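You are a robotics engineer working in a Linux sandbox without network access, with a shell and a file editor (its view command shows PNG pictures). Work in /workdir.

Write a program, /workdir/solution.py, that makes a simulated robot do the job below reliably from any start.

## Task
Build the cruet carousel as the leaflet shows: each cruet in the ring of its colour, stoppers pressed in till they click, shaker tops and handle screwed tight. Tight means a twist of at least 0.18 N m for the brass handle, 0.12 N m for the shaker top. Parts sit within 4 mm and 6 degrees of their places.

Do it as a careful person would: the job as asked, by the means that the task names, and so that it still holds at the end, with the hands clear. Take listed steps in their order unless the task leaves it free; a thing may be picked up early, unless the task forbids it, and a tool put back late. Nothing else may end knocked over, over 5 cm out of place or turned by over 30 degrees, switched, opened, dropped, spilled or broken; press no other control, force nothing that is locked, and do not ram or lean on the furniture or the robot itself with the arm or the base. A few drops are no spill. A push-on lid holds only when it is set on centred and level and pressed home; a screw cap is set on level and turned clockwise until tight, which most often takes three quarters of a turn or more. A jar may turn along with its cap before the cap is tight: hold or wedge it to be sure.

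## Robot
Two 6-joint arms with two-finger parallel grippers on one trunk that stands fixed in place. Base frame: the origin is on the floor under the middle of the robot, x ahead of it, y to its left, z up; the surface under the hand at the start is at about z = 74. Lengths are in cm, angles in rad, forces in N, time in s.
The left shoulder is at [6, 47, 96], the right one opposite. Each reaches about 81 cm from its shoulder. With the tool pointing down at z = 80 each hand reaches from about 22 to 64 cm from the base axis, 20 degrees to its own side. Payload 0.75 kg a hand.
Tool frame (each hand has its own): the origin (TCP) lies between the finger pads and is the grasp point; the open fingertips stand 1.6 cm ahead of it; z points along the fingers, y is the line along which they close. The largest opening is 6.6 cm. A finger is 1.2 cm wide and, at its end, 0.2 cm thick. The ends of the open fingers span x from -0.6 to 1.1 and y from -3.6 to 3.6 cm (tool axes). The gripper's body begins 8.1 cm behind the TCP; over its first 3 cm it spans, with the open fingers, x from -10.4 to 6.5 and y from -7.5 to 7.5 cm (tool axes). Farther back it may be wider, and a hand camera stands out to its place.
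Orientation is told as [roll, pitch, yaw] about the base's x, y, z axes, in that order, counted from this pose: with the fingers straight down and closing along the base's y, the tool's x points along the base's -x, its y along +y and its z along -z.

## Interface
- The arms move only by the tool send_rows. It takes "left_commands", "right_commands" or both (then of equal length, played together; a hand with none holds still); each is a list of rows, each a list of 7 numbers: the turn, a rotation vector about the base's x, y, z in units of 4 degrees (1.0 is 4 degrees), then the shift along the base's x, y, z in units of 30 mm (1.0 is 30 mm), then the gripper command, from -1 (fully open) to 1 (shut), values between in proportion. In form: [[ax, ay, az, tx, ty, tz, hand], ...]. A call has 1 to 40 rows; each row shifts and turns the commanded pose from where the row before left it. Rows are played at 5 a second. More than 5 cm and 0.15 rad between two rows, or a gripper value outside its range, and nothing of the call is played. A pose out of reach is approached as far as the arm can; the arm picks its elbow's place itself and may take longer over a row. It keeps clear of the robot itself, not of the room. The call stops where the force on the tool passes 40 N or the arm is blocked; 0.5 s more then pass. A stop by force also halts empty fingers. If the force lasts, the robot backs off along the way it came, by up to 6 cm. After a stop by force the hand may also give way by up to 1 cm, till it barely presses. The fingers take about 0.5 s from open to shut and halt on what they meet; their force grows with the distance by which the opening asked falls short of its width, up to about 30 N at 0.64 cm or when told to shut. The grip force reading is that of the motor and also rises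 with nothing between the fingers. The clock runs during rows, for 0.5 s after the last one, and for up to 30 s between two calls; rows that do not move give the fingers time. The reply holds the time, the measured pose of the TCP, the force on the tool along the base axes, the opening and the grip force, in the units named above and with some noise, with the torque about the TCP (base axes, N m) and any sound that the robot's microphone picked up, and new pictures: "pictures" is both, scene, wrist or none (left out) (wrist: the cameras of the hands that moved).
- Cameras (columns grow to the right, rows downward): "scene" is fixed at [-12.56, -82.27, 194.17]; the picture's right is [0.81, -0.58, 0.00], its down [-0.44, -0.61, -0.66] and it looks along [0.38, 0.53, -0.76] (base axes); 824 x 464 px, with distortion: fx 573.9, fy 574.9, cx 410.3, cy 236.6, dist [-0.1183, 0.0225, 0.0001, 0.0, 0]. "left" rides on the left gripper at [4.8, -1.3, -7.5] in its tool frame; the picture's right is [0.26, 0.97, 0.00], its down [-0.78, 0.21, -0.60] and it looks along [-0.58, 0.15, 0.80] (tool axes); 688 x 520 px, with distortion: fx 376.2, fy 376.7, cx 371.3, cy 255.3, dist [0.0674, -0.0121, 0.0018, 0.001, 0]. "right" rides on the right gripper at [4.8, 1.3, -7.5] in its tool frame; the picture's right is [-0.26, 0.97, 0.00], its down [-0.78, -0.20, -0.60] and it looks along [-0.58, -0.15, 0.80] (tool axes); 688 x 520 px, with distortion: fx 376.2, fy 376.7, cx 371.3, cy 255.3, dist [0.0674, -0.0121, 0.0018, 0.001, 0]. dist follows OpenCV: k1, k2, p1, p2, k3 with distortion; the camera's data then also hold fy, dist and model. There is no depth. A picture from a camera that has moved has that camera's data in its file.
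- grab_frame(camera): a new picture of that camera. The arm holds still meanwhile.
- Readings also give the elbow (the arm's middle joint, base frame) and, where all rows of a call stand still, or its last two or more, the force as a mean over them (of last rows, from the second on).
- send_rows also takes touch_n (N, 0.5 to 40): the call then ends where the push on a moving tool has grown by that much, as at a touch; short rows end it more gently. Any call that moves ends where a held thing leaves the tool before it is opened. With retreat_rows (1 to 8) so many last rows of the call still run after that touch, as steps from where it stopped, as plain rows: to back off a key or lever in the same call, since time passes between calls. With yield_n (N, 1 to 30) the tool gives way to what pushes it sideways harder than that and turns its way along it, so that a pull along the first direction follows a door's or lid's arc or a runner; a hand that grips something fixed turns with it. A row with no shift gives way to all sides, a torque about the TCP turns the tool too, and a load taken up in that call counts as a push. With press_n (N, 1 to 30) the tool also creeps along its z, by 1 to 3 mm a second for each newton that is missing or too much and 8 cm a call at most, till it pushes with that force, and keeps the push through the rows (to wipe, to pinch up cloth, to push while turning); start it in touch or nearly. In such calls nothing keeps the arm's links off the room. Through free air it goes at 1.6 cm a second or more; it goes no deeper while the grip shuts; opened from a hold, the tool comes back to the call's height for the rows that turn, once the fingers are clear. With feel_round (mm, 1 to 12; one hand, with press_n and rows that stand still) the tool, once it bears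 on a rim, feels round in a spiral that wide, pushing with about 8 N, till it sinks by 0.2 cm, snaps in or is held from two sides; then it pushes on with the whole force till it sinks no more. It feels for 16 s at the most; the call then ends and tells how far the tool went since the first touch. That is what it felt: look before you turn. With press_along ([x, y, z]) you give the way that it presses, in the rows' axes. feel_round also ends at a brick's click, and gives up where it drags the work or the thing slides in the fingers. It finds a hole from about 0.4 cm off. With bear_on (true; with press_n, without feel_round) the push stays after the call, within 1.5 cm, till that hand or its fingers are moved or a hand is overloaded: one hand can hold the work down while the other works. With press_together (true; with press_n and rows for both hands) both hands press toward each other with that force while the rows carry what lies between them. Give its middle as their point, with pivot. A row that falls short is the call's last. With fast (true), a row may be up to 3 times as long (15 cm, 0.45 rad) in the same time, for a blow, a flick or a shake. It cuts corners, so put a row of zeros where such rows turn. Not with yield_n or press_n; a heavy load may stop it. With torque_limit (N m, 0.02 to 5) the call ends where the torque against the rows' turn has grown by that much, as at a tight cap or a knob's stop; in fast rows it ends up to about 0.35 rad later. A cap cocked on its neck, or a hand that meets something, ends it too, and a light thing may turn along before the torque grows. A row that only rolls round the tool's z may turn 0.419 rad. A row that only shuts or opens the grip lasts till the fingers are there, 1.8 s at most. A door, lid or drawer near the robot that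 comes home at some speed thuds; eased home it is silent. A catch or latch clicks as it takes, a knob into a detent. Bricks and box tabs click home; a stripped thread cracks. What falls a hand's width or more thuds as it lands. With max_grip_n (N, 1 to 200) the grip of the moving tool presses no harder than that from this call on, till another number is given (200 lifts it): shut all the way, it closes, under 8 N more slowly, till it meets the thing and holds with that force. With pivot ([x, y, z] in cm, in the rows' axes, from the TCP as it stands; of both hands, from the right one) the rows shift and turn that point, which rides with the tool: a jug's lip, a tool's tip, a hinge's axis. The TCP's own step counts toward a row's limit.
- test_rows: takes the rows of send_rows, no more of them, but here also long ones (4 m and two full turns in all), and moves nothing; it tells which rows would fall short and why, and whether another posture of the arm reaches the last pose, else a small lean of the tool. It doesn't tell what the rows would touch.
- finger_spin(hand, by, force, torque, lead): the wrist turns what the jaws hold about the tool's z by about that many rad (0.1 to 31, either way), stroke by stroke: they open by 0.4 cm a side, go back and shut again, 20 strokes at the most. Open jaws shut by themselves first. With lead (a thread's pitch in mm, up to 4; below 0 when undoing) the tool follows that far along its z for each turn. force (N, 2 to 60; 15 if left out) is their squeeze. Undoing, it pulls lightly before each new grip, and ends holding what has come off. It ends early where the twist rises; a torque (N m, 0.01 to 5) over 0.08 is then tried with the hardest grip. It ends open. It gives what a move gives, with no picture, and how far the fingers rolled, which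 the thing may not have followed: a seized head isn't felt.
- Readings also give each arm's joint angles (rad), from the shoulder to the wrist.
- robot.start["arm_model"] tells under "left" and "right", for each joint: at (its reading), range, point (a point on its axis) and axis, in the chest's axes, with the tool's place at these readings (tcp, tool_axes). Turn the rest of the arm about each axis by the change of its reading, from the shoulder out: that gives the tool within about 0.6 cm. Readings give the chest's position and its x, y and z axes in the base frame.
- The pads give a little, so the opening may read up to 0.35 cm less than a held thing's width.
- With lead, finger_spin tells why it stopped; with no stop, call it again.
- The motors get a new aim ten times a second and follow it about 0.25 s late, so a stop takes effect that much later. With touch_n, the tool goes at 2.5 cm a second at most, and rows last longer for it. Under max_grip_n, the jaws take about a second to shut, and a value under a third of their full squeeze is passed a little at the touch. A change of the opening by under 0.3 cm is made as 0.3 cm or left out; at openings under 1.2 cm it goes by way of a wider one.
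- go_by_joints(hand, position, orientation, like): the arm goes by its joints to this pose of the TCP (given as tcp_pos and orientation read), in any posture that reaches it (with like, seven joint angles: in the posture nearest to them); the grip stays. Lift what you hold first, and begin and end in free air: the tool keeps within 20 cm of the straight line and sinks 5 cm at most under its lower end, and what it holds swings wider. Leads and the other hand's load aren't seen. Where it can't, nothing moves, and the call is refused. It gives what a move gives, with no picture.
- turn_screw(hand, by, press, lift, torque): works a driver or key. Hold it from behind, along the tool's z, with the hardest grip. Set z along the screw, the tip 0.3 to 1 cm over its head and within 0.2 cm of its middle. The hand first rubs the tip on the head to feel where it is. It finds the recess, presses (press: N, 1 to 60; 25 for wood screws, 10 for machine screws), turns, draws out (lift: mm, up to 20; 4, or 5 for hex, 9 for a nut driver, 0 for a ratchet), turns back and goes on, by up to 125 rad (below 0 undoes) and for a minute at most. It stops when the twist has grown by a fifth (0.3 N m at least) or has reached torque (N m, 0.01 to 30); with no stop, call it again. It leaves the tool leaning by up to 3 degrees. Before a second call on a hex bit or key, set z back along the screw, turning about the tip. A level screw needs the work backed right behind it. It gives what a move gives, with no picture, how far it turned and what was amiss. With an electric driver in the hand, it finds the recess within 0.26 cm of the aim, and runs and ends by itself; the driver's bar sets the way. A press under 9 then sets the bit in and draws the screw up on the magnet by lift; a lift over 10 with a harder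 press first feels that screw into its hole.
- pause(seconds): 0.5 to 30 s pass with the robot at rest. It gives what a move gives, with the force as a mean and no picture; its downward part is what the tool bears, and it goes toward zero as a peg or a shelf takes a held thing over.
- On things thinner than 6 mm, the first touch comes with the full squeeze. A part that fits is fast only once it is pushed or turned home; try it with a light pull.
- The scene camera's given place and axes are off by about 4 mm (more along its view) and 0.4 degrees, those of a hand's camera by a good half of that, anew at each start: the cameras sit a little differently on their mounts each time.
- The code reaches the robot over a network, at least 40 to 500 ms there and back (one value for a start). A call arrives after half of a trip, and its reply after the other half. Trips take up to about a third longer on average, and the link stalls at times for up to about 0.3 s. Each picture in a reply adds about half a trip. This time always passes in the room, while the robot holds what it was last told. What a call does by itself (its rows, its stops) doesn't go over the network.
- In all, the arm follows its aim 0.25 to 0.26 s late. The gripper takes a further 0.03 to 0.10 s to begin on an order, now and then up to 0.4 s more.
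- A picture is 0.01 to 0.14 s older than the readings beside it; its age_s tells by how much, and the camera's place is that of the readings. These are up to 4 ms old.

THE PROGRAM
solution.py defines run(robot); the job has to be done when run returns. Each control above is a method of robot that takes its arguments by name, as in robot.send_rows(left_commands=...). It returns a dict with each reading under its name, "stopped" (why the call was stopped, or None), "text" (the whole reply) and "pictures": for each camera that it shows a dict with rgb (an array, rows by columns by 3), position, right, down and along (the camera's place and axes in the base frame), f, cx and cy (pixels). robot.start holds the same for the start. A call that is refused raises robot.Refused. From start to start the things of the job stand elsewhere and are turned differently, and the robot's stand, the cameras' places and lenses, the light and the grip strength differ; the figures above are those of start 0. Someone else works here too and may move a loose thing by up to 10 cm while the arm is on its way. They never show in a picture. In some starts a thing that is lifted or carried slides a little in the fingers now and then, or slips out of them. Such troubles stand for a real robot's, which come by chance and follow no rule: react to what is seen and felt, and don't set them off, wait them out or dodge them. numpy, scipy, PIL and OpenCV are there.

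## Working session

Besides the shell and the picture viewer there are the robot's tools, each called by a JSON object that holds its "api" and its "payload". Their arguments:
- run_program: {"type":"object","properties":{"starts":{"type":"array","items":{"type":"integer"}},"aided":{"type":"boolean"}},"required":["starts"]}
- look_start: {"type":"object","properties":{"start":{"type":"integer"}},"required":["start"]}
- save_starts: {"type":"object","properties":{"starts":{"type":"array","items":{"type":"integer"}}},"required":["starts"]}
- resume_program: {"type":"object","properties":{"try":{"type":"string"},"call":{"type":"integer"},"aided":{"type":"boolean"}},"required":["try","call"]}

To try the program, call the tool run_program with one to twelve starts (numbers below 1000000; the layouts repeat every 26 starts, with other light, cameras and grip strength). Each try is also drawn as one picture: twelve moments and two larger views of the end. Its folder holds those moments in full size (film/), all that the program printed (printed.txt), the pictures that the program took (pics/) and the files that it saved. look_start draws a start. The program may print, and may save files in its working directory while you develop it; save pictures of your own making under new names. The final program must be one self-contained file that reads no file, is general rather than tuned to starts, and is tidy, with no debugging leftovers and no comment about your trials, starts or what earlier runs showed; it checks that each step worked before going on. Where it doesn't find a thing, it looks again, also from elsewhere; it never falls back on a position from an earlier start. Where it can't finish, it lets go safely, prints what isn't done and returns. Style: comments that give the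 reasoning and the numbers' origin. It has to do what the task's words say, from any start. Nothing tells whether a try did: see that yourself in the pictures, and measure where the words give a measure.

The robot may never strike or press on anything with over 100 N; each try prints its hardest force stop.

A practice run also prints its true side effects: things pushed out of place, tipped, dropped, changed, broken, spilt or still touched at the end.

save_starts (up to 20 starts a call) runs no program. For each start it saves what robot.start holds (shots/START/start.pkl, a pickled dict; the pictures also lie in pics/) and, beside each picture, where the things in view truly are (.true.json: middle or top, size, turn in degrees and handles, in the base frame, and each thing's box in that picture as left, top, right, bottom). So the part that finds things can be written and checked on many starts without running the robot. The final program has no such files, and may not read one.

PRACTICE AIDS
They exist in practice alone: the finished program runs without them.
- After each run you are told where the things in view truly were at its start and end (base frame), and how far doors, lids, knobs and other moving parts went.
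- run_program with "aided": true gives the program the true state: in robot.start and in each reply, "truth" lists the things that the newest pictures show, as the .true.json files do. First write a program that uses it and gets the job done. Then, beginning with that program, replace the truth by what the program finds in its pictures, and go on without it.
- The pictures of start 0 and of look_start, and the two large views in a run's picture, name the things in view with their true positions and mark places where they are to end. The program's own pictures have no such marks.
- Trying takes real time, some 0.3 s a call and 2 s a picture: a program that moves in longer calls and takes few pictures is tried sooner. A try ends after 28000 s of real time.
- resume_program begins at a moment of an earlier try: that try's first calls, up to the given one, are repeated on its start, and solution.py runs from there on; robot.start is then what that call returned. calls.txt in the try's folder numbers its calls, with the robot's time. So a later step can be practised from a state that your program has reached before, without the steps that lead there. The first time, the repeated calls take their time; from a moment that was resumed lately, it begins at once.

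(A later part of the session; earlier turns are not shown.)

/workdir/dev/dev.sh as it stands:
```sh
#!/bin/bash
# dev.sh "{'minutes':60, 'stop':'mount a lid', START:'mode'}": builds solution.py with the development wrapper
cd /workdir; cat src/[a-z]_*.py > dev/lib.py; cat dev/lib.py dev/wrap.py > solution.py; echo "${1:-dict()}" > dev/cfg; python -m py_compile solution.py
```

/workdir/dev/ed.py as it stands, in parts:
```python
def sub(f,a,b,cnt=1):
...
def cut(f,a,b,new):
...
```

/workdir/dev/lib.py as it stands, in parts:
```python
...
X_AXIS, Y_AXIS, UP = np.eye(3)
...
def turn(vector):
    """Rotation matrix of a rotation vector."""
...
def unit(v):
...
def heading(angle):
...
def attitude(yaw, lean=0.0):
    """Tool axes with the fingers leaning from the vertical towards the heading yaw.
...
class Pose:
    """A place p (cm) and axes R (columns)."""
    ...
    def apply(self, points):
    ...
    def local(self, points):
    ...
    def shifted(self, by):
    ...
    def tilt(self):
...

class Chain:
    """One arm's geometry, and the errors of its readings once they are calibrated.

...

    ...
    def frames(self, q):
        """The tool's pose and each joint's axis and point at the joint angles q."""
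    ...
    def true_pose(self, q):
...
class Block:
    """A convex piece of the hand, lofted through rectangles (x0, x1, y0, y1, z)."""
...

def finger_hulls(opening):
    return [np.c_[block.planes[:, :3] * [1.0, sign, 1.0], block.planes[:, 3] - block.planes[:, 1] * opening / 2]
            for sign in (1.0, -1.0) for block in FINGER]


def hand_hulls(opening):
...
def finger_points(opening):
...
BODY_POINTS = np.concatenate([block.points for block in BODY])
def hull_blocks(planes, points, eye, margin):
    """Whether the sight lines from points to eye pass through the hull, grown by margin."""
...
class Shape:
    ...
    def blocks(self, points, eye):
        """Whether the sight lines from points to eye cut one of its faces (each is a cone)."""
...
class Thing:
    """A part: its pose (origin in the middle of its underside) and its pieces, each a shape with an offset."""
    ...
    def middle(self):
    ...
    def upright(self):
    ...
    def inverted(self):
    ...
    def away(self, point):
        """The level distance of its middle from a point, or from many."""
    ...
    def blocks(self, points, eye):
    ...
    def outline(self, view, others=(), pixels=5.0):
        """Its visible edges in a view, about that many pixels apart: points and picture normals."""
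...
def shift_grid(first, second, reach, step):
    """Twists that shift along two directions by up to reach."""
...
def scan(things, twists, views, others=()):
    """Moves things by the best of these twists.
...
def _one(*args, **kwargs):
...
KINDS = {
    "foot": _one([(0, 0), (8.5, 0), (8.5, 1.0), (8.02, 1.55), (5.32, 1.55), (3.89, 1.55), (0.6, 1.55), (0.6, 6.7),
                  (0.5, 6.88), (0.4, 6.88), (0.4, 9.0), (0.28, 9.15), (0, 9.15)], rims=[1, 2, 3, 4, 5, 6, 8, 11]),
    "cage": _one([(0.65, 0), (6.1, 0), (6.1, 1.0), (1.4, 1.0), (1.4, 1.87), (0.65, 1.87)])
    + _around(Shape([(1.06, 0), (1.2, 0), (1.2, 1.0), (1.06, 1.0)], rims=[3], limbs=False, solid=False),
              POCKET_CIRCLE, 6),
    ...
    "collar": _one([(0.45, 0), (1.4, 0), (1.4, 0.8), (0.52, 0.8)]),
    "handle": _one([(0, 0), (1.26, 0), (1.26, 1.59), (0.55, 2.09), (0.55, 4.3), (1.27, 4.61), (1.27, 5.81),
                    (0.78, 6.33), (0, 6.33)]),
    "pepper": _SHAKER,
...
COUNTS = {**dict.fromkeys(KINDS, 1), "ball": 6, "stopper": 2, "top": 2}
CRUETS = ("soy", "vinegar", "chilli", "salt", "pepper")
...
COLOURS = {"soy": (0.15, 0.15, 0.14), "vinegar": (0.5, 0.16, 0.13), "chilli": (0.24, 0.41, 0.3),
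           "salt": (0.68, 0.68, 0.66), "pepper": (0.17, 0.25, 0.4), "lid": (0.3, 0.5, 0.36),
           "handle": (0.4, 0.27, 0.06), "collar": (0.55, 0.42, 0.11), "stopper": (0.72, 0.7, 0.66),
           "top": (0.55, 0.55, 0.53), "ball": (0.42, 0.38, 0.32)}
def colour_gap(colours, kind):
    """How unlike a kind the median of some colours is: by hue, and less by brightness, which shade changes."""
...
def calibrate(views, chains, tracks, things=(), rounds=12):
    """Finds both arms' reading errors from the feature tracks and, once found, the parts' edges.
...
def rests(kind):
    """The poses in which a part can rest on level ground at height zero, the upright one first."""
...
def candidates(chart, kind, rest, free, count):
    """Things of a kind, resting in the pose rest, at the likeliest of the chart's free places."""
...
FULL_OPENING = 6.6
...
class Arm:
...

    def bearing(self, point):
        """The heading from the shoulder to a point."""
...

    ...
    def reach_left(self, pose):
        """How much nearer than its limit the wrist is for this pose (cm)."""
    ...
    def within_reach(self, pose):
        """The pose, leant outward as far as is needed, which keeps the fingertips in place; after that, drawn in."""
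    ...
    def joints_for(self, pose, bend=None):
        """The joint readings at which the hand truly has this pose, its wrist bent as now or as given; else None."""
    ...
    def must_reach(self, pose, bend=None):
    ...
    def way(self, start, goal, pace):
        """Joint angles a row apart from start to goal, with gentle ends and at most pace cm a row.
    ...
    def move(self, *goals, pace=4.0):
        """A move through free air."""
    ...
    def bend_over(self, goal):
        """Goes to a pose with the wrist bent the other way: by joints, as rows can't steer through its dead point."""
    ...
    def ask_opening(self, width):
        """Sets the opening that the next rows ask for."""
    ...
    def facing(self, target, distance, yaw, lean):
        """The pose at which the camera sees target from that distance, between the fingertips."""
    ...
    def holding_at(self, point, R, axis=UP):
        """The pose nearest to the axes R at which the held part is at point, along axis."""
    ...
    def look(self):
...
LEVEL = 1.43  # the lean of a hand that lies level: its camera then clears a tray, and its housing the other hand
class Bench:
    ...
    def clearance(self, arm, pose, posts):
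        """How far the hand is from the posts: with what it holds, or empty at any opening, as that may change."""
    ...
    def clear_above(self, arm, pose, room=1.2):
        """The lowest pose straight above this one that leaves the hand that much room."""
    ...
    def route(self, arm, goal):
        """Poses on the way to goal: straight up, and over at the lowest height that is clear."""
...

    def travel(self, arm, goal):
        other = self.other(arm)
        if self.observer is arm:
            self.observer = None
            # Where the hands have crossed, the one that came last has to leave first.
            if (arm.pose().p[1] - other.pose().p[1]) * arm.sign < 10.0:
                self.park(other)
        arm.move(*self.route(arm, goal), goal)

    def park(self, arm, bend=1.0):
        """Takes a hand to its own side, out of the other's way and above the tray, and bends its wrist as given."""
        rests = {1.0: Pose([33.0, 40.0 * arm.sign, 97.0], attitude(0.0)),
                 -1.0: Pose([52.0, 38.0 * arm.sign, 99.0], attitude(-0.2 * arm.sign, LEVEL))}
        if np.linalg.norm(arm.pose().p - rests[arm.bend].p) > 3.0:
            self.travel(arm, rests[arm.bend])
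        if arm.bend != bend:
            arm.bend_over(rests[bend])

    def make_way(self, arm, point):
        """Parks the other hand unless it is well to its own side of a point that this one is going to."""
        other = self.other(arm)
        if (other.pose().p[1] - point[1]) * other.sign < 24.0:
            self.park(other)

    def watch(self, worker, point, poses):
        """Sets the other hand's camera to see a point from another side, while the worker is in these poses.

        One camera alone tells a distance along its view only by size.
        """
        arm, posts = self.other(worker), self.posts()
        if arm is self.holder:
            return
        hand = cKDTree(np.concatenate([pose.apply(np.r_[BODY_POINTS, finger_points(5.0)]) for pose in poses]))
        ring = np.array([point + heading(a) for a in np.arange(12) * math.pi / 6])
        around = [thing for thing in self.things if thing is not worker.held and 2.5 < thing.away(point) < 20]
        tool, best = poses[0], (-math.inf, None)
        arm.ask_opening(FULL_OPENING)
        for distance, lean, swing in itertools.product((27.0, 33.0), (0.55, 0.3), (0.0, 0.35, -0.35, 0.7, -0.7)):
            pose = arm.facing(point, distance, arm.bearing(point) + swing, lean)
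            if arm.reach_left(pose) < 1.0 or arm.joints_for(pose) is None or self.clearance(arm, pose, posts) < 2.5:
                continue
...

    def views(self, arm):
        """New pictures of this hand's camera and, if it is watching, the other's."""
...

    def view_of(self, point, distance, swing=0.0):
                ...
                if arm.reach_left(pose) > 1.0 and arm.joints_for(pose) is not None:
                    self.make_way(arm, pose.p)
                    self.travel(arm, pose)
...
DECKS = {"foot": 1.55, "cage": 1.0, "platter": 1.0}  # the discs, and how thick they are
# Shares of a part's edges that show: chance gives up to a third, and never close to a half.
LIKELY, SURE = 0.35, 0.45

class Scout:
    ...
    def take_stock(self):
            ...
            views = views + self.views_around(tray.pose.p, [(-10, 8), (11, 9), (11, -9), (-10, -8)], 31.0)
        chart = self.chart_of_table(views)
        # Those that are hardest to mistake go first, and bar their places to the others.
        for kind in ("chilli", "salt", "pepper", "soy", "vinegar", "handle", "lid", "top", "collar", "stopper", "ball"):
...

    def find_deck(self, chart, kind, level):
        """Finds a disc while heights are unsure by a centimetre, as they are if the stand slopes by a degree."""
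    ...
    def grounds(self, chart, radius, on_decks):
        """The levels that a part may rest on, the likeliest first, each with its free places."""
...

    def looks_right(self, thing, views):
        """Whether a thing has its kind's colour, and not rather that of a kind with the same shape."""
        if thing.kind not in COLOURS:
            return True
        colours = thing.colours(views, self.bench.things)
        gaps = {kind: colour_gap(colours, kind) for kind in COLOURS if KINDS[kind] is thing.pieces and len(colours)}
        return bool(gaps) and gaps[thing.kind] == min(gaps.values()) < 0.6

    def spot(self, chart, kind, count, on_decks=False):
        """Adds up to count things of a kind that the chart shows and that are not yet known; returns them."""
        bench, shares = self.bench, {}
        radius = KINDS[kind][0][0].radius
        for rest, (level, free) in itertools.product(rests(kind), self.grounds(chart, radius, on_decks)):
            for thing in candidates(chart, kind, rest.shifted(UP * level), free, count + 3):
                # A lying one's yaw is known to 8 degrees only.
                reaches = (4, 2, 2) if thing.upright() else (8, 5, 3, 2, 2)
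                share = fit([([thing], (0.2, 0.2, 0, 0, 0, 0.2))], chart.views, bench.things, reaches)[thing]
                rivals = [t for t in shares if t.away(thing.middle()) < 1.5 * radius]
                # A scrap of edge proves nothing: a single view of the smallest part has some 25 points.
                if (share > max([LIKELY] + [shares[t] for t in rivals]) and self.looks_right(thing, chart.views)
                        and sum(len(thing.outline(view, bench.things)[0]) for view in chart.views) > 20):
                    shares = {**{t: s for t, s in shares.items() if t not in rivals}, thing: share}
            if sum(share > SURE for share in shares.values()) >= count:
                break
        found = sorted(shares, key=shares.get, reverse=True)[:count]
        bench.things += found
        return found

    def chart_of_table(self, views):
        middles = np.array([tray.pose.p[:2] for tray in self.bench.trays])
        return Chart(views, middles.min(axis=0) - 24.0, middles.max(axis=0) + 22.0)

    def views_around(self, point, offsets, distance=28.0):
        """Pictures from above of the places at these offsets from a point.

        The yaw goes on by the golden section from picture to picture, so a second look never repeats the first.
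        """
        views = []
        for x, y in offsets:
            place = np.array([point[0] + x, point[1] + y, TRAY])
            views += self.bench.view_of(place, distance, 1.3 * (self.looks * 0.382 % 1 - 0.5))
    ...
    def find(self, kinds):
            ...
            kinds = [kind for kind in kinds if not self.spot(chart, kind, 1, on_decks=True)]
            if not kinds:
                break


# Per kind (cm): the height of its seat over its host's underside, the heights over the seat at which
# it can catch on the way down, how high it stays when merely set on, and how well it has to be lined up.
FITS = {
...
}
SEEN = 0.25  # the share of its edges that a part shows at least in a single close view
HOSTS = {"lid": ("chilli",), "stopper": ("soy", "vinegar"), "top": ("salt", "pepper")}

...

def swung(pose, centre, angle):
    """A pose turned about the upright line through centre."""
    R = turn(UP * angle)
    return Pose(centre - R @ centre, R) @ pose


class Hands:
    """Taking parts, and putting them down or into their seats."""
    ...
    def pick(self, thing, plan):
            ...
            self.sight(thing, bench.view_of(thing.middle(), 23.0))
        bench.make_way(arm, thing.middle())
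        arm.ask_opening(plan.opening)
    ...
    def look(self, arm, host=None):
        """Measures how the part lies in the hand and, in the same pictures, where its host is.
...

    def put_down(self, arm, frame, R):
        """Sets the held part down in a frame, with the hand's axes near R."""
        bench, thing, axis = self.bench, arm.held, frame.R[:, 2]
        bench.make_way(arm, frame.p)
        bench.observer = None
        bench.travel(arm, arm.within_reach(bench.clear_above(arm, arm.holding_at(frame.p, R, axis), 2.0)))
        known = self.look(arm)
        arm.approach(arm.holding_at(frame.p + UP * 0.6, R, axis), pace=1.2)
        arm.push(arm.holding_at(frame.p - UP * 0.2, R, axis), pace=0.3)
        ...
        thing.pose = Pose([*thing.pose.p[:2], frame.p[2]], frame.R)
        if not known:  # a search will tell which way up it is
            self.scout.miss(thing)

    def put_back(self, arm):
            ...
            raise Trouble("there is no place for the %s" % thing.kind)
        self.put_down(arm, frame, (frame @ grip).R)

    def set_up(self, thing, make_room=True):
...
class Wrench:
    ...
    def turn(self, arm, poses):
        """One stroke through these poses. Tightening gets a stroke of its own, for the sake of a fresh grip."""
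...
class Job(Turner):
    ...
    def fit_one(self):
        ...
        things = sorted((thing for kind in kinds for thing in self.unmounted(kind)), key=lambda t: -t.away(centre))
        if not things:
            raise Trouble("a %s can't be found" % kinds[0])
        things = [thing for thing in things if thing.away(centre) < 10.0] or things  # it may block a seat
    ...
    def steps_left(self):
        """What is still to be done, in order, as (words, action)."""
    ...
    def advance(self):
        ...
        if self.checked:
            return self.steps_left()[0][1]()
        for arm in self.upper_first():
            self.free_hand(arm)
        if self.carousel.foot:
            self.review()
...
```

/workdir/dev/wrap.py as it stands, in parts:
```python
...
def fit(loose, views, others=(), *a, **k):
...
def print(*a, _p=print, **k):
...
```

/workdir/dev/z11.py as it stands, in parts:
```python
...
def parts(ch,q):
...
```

```bash
cd /workdir/dev; cat > z14.py <<'E'
from v import *
import collections
S=collections.defaultdict(list)
for d in sorted(glob.glob('/workdir/runs/03[23]*')):
    cur=None
    L=open(d+'/log.txt').read().splitlines()
    print(d[-11:], [l for l in L if ' fit ' in l and 'soy' in l][:0], end=' ')
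    import re
    v=[]
    for l in L:
        if ' fit ' in l:
            m=re.search(r'soy[^ ]*\s*[^a-z]*?(0\.\d\d)',l)
            if 'soy' in l: v.append(l)
    print(len(v))
    if '93' in d or '96' in d: print('\n'.join(x[:200] for x in v[:14]))
E
python z14.py
```

```text
032_start55 [] 47
032_start57 [] 47
032_start59 [] 41
032_start60 [] 43
032_start61 [] 65
032_start62 [] 41
032_start63 [] 41
032_start64 [] 42
032_start66 [] 40
032_start71 [] 41
33_start101 [] 42
33_start103 [] 42
033_start78 [] 48
033_start80 [] 40
033_start82 [] 42
033_start93 [] 42
 494  957.4    fit soy 0.08 [-0.1 -0.2 -0. ]
 494  957.4    fit soy 0.08 [ 0.5 -0.5 -0. ]
 494  957.4    fit soy 0.08 [ 0.7 -0.6  0. ]
 494  957.4    fit soy 0.08 [-0.4 -0.  -0.1]
 494  957.4    fit soy 0.09 [0.1 0.5 0. ]
 494  957.4    fit soy 0.08 [-0.4  0.  -0.1]
 494  957.4    fit soy 0.08 [ 0.7 -0.2  0.1]
 494  957.4    fit soy 0.17 [-0.8 -0.1 -0.4]
 494  957.4    fit soy 0.08 [-0.2  0.2 -0.1]
 494  957.4    fit soy 0.13 [ 0.1 -0.2  0.1]
 494  957.4    fit soy 0.10 [ 0.6 -0.   0.3]
 494  957.4    fit soy 0.09 [-0.3  0.8 -0.1]
 494  957.4    fit soy 0.17 [0.6 0.1 0.1]
 494  957.4    fit soy 0.07 [ 0.1 -0.2  0.1]
033_start95 [] 36
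033_start96 [] 43
 531  988.3     fit soy 0.60 [0.5 0.2 0. ]
 542 1004.4     fit soy 0.39 foot 0.15 plat 0.58 coll 0.60 hand 0.61 pepp 0.33 salt 0.48 [-0.8 -0.8 -0.1] [-0.1 -0.   0. ]
 550 1013.6    fit foot 0.12 plat 0.53 coll 0.33 hand 0.40 pepp 0.35 salt 0.43 soy 0.46 [-0.   0.3  0.3]
 550 1013.6    fit soy 0.54 [-0.1 -0.1  0.4]
 554 1026.7     fit foot 0.19 plat 0.43 coll 0.39 hand 0.37 pepp 0.36 salt 0.34 soy 0.35 [-0.2  0.2  1.2]
 564 1047.0    fit foot 0.23 plat 0.47 coll 0.42 hand 0.48 pepp 0.29 salt 0.34 soy 0.32 [-0.5  0.   0.4]
 577 1075.1     fit foot 0.12 plat 0.45 coll 0.28 hand 0.48 pepp 0.28 salt 0.43 soy 0.29 [-0.5 -0.2  0.5]
 577 1075.1     fit chil 0.49 foot 0.06 plat 0.49 coll 0.28 hand 0.50 pepp 0.27 salt 0.42 soy 0.32 [-1.1 -0.7  1.2] [-0.1  0.   0.1]
 586 1086.2    fit foot 0.24 plat 0.48 coll 0.29 hand 0.41 pepp 0.32 salt 0.37 soy 0.31 chil 0.26 [-0.  -0.1  0.3]
 598 1110.3     fit foot 0.34 plat 0.42 coll 0.30 hand 0.44 pepp 0.19 salt 0.34 soy 0.36 chil 0.15 [ 0.2 -0.3  0.4]
 598 1110.3     fit vine 0.42 foot 0.34 plat 0.43 coll 0.33 hand 0.45 pepp 0.24 salt 0.40 soy 0.35 chil 0.13 [-1.2 -0.8  0.1] [ 0.1 -0.1  0.1]
 606 1120.1    fit foot 0.31 plat 0.45 coll 0.48 hand 0.52 pepp 0.15 salt 0.21 soy 0.36 chil 0.19 vine 0.27 [-0.6 -0.2  0.1]
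 619 1141.6     fit foot 0.13 plat 0.51 coll 0.33 hand 0.38 pepp 0.36 salt 0.22 soy 0.32 chil 0.23 vine 0.24 [-0.3  0.2  0.7]
 619 1141.6     fit lid 0.54 foot 0.15 plat 0.52 coll 0.36 hand 0.42 pepp 0.38 salt 0.28 soy 0.32 chil 0.48 vine 0.23 [-0.6  0.2  1. ] [-0.1 -0.1  0.1] [-0.2 -0.2  0.4]
033_start98 [] 33
033_start99 [] 43
```

```bash
cd /workdir; python - <<'E'
import glob,re,collections
S=collections.defaultdict(list)
for d in sorted(glob.glob('runs/03[23]*')):
    if '93' in d: continue
    L=open(d+'/log.txt').read().splitlines()
    for i,l in enumerate(L):
        m=re.search(r'\.measure (\w+) (True|False)',l)
        if m:
            j=i-1; v=[]
            while j>0 and ' fit ' in L[j] and L[j].split()[0]==l.split()[0] and re.search(r'fit %s \d\.\d\d \['%m.group(1)[:4],L[j]):
                v.append(float(L[j].split(' fit ')[1].split()[1])); j-=1
            if v: S[m.group(1)].append((v[-1],m.group(2),d[5:]+':'+l.split()[0]))
for k,v in S.items():
    t=sorted(x for x in v if x[1]=='True'); f=[x for x in v if x[1]=='False']
    print(k,len(t),'low',[(a,c) for a,b,c in t[:4]],'med',t[len(t)//2][0],'False',len(f),[(a,c) for a,b,c in sorted(f)[::-1][:5]])
E
```

```text
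cage 19 low [(0.57, '033_start95:95'), (0.58, '033_start98:95'), (0.61, '033_start82:95'), (0.68, '033_start96:127')] med 0.73 False 2 [(0.1, '032_start57:97'), (0.1, '032_start57:97')]
ball 232 low [(0.49, '033_start82:249'), (0.55, '033_start82:249'), (0.57, '033_start82:249'), (0.59, '033_start82:249')] med 0.88 False 0 []
platter 19 low [(0.37, '032_start64:273'), (0.4, '033_start96:281'), (0.42, '033_start103:265'), (0.42, '033_start80:265')] med 0.52 False 0 []
collar 24 low [(0.59, '033_start78:291'), (0.64, '032_start55:276'), (0.66, '032_start60:283'), (0.66, '033_start80:286')] med 0.71 False 2 [(0.15, '032_start66:301'), (0.13, '032_start66:301')]
handle 300 low [(0.28, '032_start57:563'), (0.48, '032_start57:583'), (0.51, '032_start64:930'), (0.51, '033_start96:410')] med 0.6 False 2 [(0.15, '033_start95:598'), (0.13, '033_start95:598')]
pepper 25 low [(0.31, '032_start57:1004'), (0.45, '032_start66:565'), (0.45, '033_start98:485'), (0.46, '032_start61:692')] med 0.5 False 0 []
salt 42 low [(0.34, '032_start63:808'), (0.39, '032_start57:721'), (0.45, '033_start96:851'), (0.47, '032_start61:672')] med 0.55 False 0 []
chilli 21 low [(0.52, '032_start61:713'), (0.54, '033_start96:586'), (0.55, '032_start55:540'), (0.56, '032_start71:623')] med 0.61 False 2 [(0.15, '032_start60:620'), (0.13, '032_start60:620')]
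vinegar 20 low [(0.43, '033_start96:606'), (0.48, '032_start55:562'), (0.5, '032_start62:597'), (0.5, '033_start99:565')] med 0.6 False 4 [(0.14, '032_start57:752'), (0.14, '032_start57:721'), (0.13, '032_start57:752'), (0.13, '032_start57:721')]
soy 23 low [(0.45, '032_start60:620'), (0.45, '032_start61:734'), (0.45, '033_start98:567'), (0.49, '032_start71:644')] med 0.54 False 0 []
lid 70 low [(0.22, '033_start78:953'), (0.23, '033_start78:953'), (0.46, '033_start99:768'), (0.49, '033_start98:786')] med 0.59 False 0 []
stopper 122 low [(0.35, '032_start63:628'), (0.49, '033_start99:874'), (0.51, '032_start60:785'), (0.52, '033_start98:786')] med 0.7 False 8 [(0.4, '033_start103:606'), (0.39, '033_start103:606'), (0.38, '033_start103:606'), (0.36, '033_start103:606'), (0.16, '033_start78:924')]
top 229 low [(0.12, '032_start66:977'), (0.13, '032_start61:1092'), (0.18, '032_start66:864'), (0.2, '033_start103:910')] med 0.61 False 4 [(0.24, '033_start98:803'), (0.24, '033_start98:803'), (0.24, '033_start80:878'), (0.14, '033_start80:909')]
```

```bash
cd /workdir/dev; cat ed.py; grep -n "make_way\|swung\|\.park(" ../src/*.py wrap.py mock.py | cut -c1-170; cat > /tmp/e1.py <<'E'
from ed import *
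# the forearm
sub('b_view','''

def finger_hulls(opening):''','''
FOREARM = Block(2.5, (-3.5, 3.5, -3.5, 3.5, 0.0), (-3.5, 3.5, -3.5, 3.5, 30.0))  # from the elbow to the wrist


def finger_hulls(opening):''')
sub('g_arm','''    def bearing(self, point):''','''    def skin(self, q):
        """Points on the open hand and the forearm at these joint angles."""
        _, axes, points = self.chain.frames(q)
        along = unit(points[4] - points[2])
        forearm = Pose(points[2], np.c_[axes[2], np.cross(along, axes[2]), along])
        hand = self.chain.true_pose(q).apply(np.r_[BODY_POINTS, finger_points(FULL_OPENING)])
        return np.r_[hand, forearm.apply(FOREARM.points)]

    def bearing(self, point):''')
cut('l_hands','def swung(pose','class Hands:','')
sub('a_kin','''class Chain:''','''def swung(pose, centre, angle):
    """A pose turned about the upright line through centre."""
    R = turn(UP * angle)
    return Pose(centre - R @ centre, R) @ pose


class Chain:''')
cut('i_work','    def travel(self, arm, goal):','    def views(self, arm):','''    def travel(self, arm, goal):
        other = self.other(arm)
        if self.observer is arm:
            # Where the hands have crossed, the one that came last has to leave first.
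            if (arm.pose().p[1] - other.pose().p[1]) * arm.sign < 10.0:
                self.park(other)
            self.observer = None
        arm.move(*self.route(arm, goal), goal)

    def home(self, arm, bend=1.0):
        """Where a hand waits: on its own side, out of the other's way and above the tray."""
        if bend > 0:
            return Pose([33.0, 40.0 * arm.sign, 97.0], attitude(0.0))
        return Pose([52.0, 38.0 * arm.sign, 99.0], attitude(-0.2 * arm.sign, LEVEL))

    def park(self, arm, bend=1.0):
        """Takes a hand home, and bends its wrist as given."""
        if np.linalg.norm(arm.pose().p - self.home(arm, arm.bend).p) > 3.0:
            self.travel(arm, self.home(arm, arm.bend))
        if arm.bend != bend:
            arm.bend_over(self.home(arm, bend))

    def make_way(self, arm, pose):
        """Parks the other hand unless it is well to its own side of where this one is going."""
        other = self.other(arm)
        if ((other.pose().p[1] - pose.apply(BODY_POINTS)[:, 1]) * other.sign).min() < 16.0:
            self.park(other)

    def back_off(self, arm):
        """Swings an empty hand some 8 cm round its shoulder, away from the other arm, whose way it bars."""
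        other = self.other(arm)
        skin = cKDTree(other.skin(other.joints()))
        poses = [self.clear_above(arm, swung(arm.pose(), arm.chain.shoulder, angle)) for angle in (0.15, -0.15)]
        arm.move(max(map(arm.within_reach, poses), key=lambda p: skin.query(arm.skin(arm.must_reach(p)))[0].min()))

    def sweep(self, arm, poses):
        """Points on an arm as it goes through these poses, rises from the last and goes home."""
        poses = [*poses, arm.within_reach(poses[-1].shifted(UP * 6.0)), self.home(arm)]
        joints = [q for q in map(arm.joints_for, poses) if q is not None]
        if len(joints) > 1:
            joints += arm.way(*joints[-2:], 4.0)[::3]
        return np.concatenate([arm.skin(q) for q in joints])

    def watch(self, worker, point, poses):
        """Sets the other hand's camera to see a point from another side, while the worker is in these poses.

        One camera alone tells a distance along its view only by size.
        """
        arm, posts = self.other(worker), self.posts()
        if arm is self.holder:
            return
        sweep = cKDTree(self.sweep(worker, poses))
        ring = np.array([point + heading(a) for a in np.arange(12) * math.pi / 6])
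        around = [thing for thing in self.things if thing is not worker.held and 2.5 < thing.away(point) < 20]
        tool, best = poses[0], (-math.inf, None)
        arm.ask_opening(FULL_OPENING)
        for distance, lean, swing in itertools.product((27.0, 33.0), (0.55, 0.3), (0.0, 0.35, -0.35, 0.7, -0.7)):
            pose = arm.facing(point, distance, arm.bearing(point) + swing, lean)
            q = arm.joints_for(pose)
            if arm.reach_left(pose) < 1.0 or q is None or self.clearance(arm, pose, posts) < 2.5:
                continue
            eye = pose.apply(arm.eye)
            hidden = [thing.blocks(ring, eye) for thing in around]
            hidden += [hull_blocks(planes, tool.local(ring), tool.local(eye), 0.1) for planes in hand_hulls(3.0)]
            apart = sweep.query(arm.skin(q), distance_upper_bound=5.0)[0].min()
            angle = np.linalg.norm(np.cross(unit(eye - point), unit(tool.apply(worker.eye) - point)))
            merit = (0.5 * angle - np.any(hidden, axis=0).mean() - 0.03 * distance - 0.15 * abs(swing)
                     + min(0.0, apart - 5.0) - 0.01 * np.linalg.norm(pose.p - arm.pose().p))
            best = max(best, (merit, pose), key=lambda b: b[0])
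        if best[0] < -3.0:
            return self.park(arm)
        if np.linalg.norm(best[1].p - arm.pose().p) > 1.5:
            if (worker.pose().p[1] - best[1].p[1]) * worker.sign < 21.0:
                self.park(worker)
            self.travel(arm, best[1])
        self.observer = arm

''')
sub('i_work','self.make_way(arm, pose.p)','self.make_way(arm, pose)')
sub('l_hands','bench.make_way(arm, thing.middle())','bench.make_way(arm, goal)')
sub('l_hands','''        bench.make_way(arm, frame.p)
        bench.observer = None
        bench.travel(arm, arm.within_reach(bench.clear_above(arm, arm.holding_at(frame.p, R, axis), 2.0)))
''','''        goal = arm.holding_at(frame.p, R, axis)
        bench.make_way(arm, goal)
        bench.observer = None
        bench.travel(arm, arm.within_reach(bench.clear_above(arm, goal, 2.0)))
''')
sub('z_run','''            return self.steps_left()[0][1]()
''','''            return self.steps_left()[0][1]()
        if self.bench.observer and "other arm" in self.bench.link.reply["text"]:
            self.bench.back_off(self.bench.observer)
''')
# the search
sub('l_hands','''        """Sets the held part down in a frame, with the hand's axes near R."""''','''        """Sets the held part down in a frame, with the hand's axes near R. Where in doubt, it is searched for anew."""''')
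sub('l_hands','def put_down(self, arm, frame, R):','def put_down(self, arm, frame, R, doubted=False):')
sub('l_hands','''        known = self.look(arm)
''','''        doubted |= not self.look(arm)
''')
sub('l_hands','''        if not known:  # a search will tell which way up it is
''','''        if doubted:
''')
sub('l_hands','''        self.put_down(arm, frame, (frame @ grip).R)
''','''        self.put_down(arm, frame, (frame @ grip).R, doubted=True)  # the trouble may be that it is upside down
''')
sub('e_parts','''    "handle": _one([(0, 0), (1.26, 0), (1.26, 1.59), (0.55, 2.09), (0.55, 4.3), (1.27, 4.61), (1.27, 5.81),
                    (0.78, 6.33), (0, 6.33)]),''','''    "handle": _one([(0.45, 0), (1.26, 0), (1.26, 1.59), (0.55, 2.09), (0.55, 4.3), (1.27, 4.61), (1.27, 5.81),
                    (0.78, 6.33), (0, 6.33), (0, 1.6), (0.45, 1.6)], rims=range(8)),''')
cut('j_scout','''        chart = self.chart_of_table(views)
        # Those that''','''    def find_deck(self''','''        # The cruets and the collar show sharp edges at several heights, which give the calibration its last millimetre.
        decks, chart = list(bench.things), self.chart_of_table(views)
        for kind in (*CRUETS, "collar"):
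            self.spot(chart, kind, 1)
        calibrate(views, chains, tracks, [thing for thing in bench.things if thing.upright()], 4)
        bench.things, chart = decks, self.chart_of_table(views)
        # Those that are hardest to mistake go first, and bar their places to the others.
        for kind in (*CRUETS, "handle", "lid", "top", "collar", "stopper", "ball"):
            self.spot(chart, kind, COUNTS[kind])

''')
cut('j_scout','    def looks_right(self','    def chart_of_table(','''    def looks_right(self, thing, views):
        """Whether a thing has its kind's colour, and, if it is a cruet, not rather that of another."""
        if thing.kind not in COLOURS:
            return True
        colours = thing.colours(views, self.bench.things)
        kinds = CRUETS if thing.kind in CRUETS else [thing.kind]
        gaps = {kind: colour_gap(colours, kind) for kind in kinds if len(colours)}
        return bool(gaps) and gaps[thing.kind] == min(gaps.values()) < 0.6

    def examine(self, thing, views):
        """Fits a thing to the views, and also the other way round, which often looks much the same: (share, thing)."""
        things = self.bench.things
        standing = thing.upright() or thing.inverted()
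        reaches = (4, 2, 2) if standing else (8, 5, 3, 2, 2)  # a lying one's yaw is known to 8 degrees only
        trials = [(fit([([thing], (0.2, 0.2, 0, 0, 0, 0.2))], views, things, reaches)[thing], thing)]
        if trials[0][0] > SEEN and rests(thing.kind)[-1].tilt() > 3.0:
            R = turn(math.pi * (X_AXIS if standing else UP))
            other = Thing(thing.kind, Pose(thing.middle() - R @ thing.middle(), R) @ thing.pose)
            scan([other], shift_grid(X_AXIS, Y_AXIS, 0.5, 0.1), views, things)
            trials.append((fit([([other], (0.2, 0.2, 0, 0, 0, 0.2))], views, things, reaches)[other], other))
        return max(trials, key=lambda trial: trial[0])

    def spot(self, chart, kind, count, on_decks=False, least=LIKELY):
        """Adds up to count things of a kind that the chart shows and that are not yet known; returns them."""
        bench, shares = self.bench, {}
        radius = KINDS[kind][0][0].radius
        for rest, (level, free) in itertools.product(rests(kind), self.grounds(chart, radius, on_decks)):
            for thing in candidates(chart, kind, rest.shifted(UP * level), free, count + 3):
                share, thing = self.examine(thing, chart.views)
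                rivals = [t for t in shares if t.away(thing.middle()) < 1.5 * radius]
                # A scrap of edge proves nothing: a single view of the smallest part has some 25 points.
                if (share > max([least] + [shares[t] for t in rivals]) and self.looks_right(thing, chart.views)
                        and sum(len(thing.outline(view, bench.things)[0]) for view in chart.views) > 20):
                    shares = {**{t: s for t, s in shares.items() if t not in rivals}, thing: share}
            if sum(share > SURE for share in shares.values()) >= count:
                break
        found = sorted(shares, key=shares.get, reverse=True)[:count]
        bench.things += found
        return found

''')
sub('j_scout','''            if not kinds:
                break
''','''            if not kinds:
                return
        for kind in kinds:  # in dim light a dark cruet shows few edges, but its size and colour leave little doubt
            if kind in CRUETS:
                self.spot(chart, kind, 1, on_decks=True, least=SEEN)
''')
sub('k_carousel','''SEEN = 0.25  # the share of its edges that a part shows at least in a single close view
''','')
sub('j_scout','''# Shares of a part's edges that show: chance gives up to a third, and never close to a half.
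LIKELY, SURE = 0.35, 0.45''','''# Shares of a part's edges that show. One that is there shows at least a quarter; in a wide search, chance
# gives up to a third, and never close to a half.
SEEN, LIKELY, SURE = 0.25, 0.35, 0.45''')
sub('z_run','''        if not things:
            raise Trouble''','''        if not things:  # it may have been taken for another part, so all loose ones are searched for anew
            self.bench.things = [thing for thing in self.bench.things if thing in carousel.parts()]
            raise Trouble''')
E
PYTHONPATH=.:$PYTHONPATH python /tmp/e1.py && ./dev.sh "{}" && awk 'length>120' ../src/*.py; grep -n "bench.things\b" ../src/*.py | grep "things = \|things, " | head -20
```

```text
def sub(f,a,b,cnt=1):
    f='/workdir/src/'+f if '/' not in f else f
    s=open(f).read(); assert s.count(a)>=1,(f,a); assert cnt!=1 or s.count(a)==1,(f,a,s.count(a)); open(f,'w').write(s.replace(a,b))
def cut(f,a,b,new):
    f='/workdir/src/'+f if '/' not in f else f
    s=open(f).read(); assert s.count(a)==1,(f,a,s.count(a)); i=s.index(a); j=s.index(b,i) if b else len(s); open(f,'w').write(s[:i]+new+s[j:])
../src/g_arm.py:161:            unswung = (1 - share) * (a - centre) + share * turn(-UP * swing) @ (b - centre)
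../src/g_arm.py:162:            point = centre + turn(UP * swing * share) @ unswung
../src/i_work.py:81:                self.park(other)
../src/i_work.py:93:    def make_way(self, arm, point):
../src/i_work.py:97:            self.park(other)
../src/i_work.py:125:            return self.park(arm)
../src/i_work.py:128:                self.park(worker)
../src/i_work.py:151:                    self.make_way(arm, pose.p)
../src/l_hands.py:10:def swung(pose, centre, angle):
../src/l_hands.py:74:        bench.make_way(arm, thing.middle())
../src/l_hands.py:193:        bench.make_way(arm, frame.p)
../src/m_turn.py:15:        return [swung(self.start, self.centre, angle) for angle in angles]
../src/m_turn.py:133:                                                     (swung(start, centre, a) for a in angles)))
../src/m_turn.py:232:        bench.park(bench.other(arm))
../src/m_turn.py:234:        bench.park(arm, -1.0)
../src/m_turn.py:243:        self.bench.park(self.bench.other(arm))
../src/m_turn.py:246:        self.bench.park(arm)
../src/z_run.py:226:        self.bench.park(arm)
../src/j_scout.py:58:            fit([([thing], (0.1, 0.1, 0, 0, 0, 0.02))], views, bench.things, (2,))
../src/j_scout.py:62:        things, free, shares = self.bench.things, self.free(chart, 5.0), {}
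../src/j_scout.py:73:        things, chart, rises = self.bench.things, Chart(views, *AREA, 0.15), []
../src/j_scout.py:153:                share = fit([([thing], (0.2, 0.2, 0, 0, 0, 0.2))], chart.views, bench.things, reaches)[thing]
../src/k_carousel.py:78:            self.bench.things = [other for other in self.bench.things if other not in self.covered]
../src/k_carousel.py:141:        parts, things = self.parts(), self.bench.things
../src/k_carousel.py:162:        things = self.bench.things
../src/k_carousel.py:180:        things, level, trials = self.bench.things, thing.pose, []
../src/k_carousel.py:194:        colours = [self.rotor.colours(views, self.bench.things, piece) for piece in range(1, 6)]
../src/l_hands.py:30:        things = self.bench.things
../src/l_hands.py:110:        views, things, part = self.bench.views(arm), self.bench.things, arm.heldTraceback (most recent call last):
  File "/tmp/e1.py", line 3, in <module>
    sub('b_view','''
    ~~~^^^^^^^^^^^^^
    
    
    ...<3 lines>...
    
    
    def finger_hulls(opening):''')
    ^^^^^^^^^^^^^^^^^^^^^^^^^^^^^^
  File "/workdir/dev/ed.py", line 3, in sub
    s=open(f).read(); assert s.count(a)>=1,(f,a); assert cnt!=1 or s.count(a)==1,(f,a,s.count(a)); open(f,'w').write(s.replace(a,b))
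      ~~~~^^^
FileNotFoundError: [Errno 2] No such file or directory: '/workdir/src/b_view'
```

```bash
cd /workdir/dev; cp -r ../src src_old9; sed -i "s#f='/workdir/src/'+f if '/' not in f else f#f='/workdir/src/'+f+('' if f.endswith('.py') else '.py') if '/' not in f else f#" ed.py
python - <<'E'
s=open('/tmp/e1.py').read()
a=s.index('    def examine(self'); b=s.index('    def spot(self')
s=s[:a]+'''    def examine(self, thing, views):
        """Fits a thing to the views, and also the other way round, which often looks much the same: (share, thing)."""
        things, standing = self.bench.things, thing.upright() or thing.inverted()

        def share_of(trial):
            reaches = (4, 2, 2) if standing else (8, 5, 3, 2, 2)  # a lying one's yaw is known to 8 degrees only
            return fit([([trial], (0.2, 0.2, 0, 0, 0, 0.2))], views, things, reaches)[trial]

        trials = [(share_of(thing), thing)]
        if trials[0][0] > SEEN and rests(thing.kind)[-1].tilt() > 3.0:
            for R in (np.eye(3), turn(math.pi * (X_AXIS if standing else UP))):
                trial = Thing(thing.kind, Pose(thing.middle() - R @ thing.middle(), R) @ thing.pose)
                scan([trial], shift_grid(X_AXIS, Y_AXIS, 0.5, 0.08), views, things)
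                trials.append((share_of(trial), trial))
        return max(trials, key=lambda trial: trial[0])

'''+s[b:]
open('/tmp/e1.py','w').write(s)
E
PYTHONPATH=.:$PYTHONPATH python /tmp/e1.py && ./dev.sh "{}" && awk 'length>120' ../src/*.py; export OMP_NUM_THREADS=1 OPENBLAS_NUM_THREADS=1
(python z10.py 033.93 033.96 033.80 032.55 > /tmp/z10a.txt 2>&1 &) ; (python z10.py 033.95 033.98 033.101 033.103  > /tmp/z10b.txt 2>&1 &) ; sleep 240; cat /tmp/z10a.txt /tmp/z10b.txt
```

```text
033.93 21 78s foot 0.55 cage 0.53 plat 0.58 soy 0.40 vine 0.46 chil 0.50 salt 0.58 pepp 0.46 hand 0.63 lid 0.49 top 0.55 top 0.53 coll 0.64 stop 0.51 stop/90 0.38
033.96 21 69s foot 0.58 cage 0.53 plat 0.56 soy 0.40 vine 0.48 chil 0.52 salt 0.56 pepp 0.45 hand 0.58 lid 0.52 top 0.66 top 0.58 coll 0.57 stop 0.49 stop/90 0.40
033.80 21 41s foot 0.60 cage 0.68 plat 0.51 soy 0.51 vine 0.52 chil 0.58 salt 0.60 pepp 0.53 hand 0.54 lid 0.57 top 0.69 top 0.68 coll 0.58 stop 0.66 stop 0.65
033.95 21 48s foot 0.61 cage 0.73 plat 0.57 soy 0.54 vine 0.58 chil 0.62 salt 0.61 pepp 0.50 hand 0.58 lid 0.60 top 0.62 top 0.61 coll 0.62 stop 0.61 stop/90 0.38
033.98 21 77s foot 0.54 cage 0.61 plat 0.52 soy 0.42 vine 0.46 chil 0.59 salt 0.52 pepp 0.46 hand 0.57 lid 0.55 top 0.59 top 0.57 coll 0.59 stop 0.51 stop/90 0.40
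033.101 21 63s foot 0.59 cage 0.53 plat 0.50 soy 0.49 vine 0.52 chil 0.55 salt 0.56 pepp 0.49 hand 0.51 lid 0.55 top 0.65 top 0.61 coll 0.59 stop 0.59 stop/90 0.41
```

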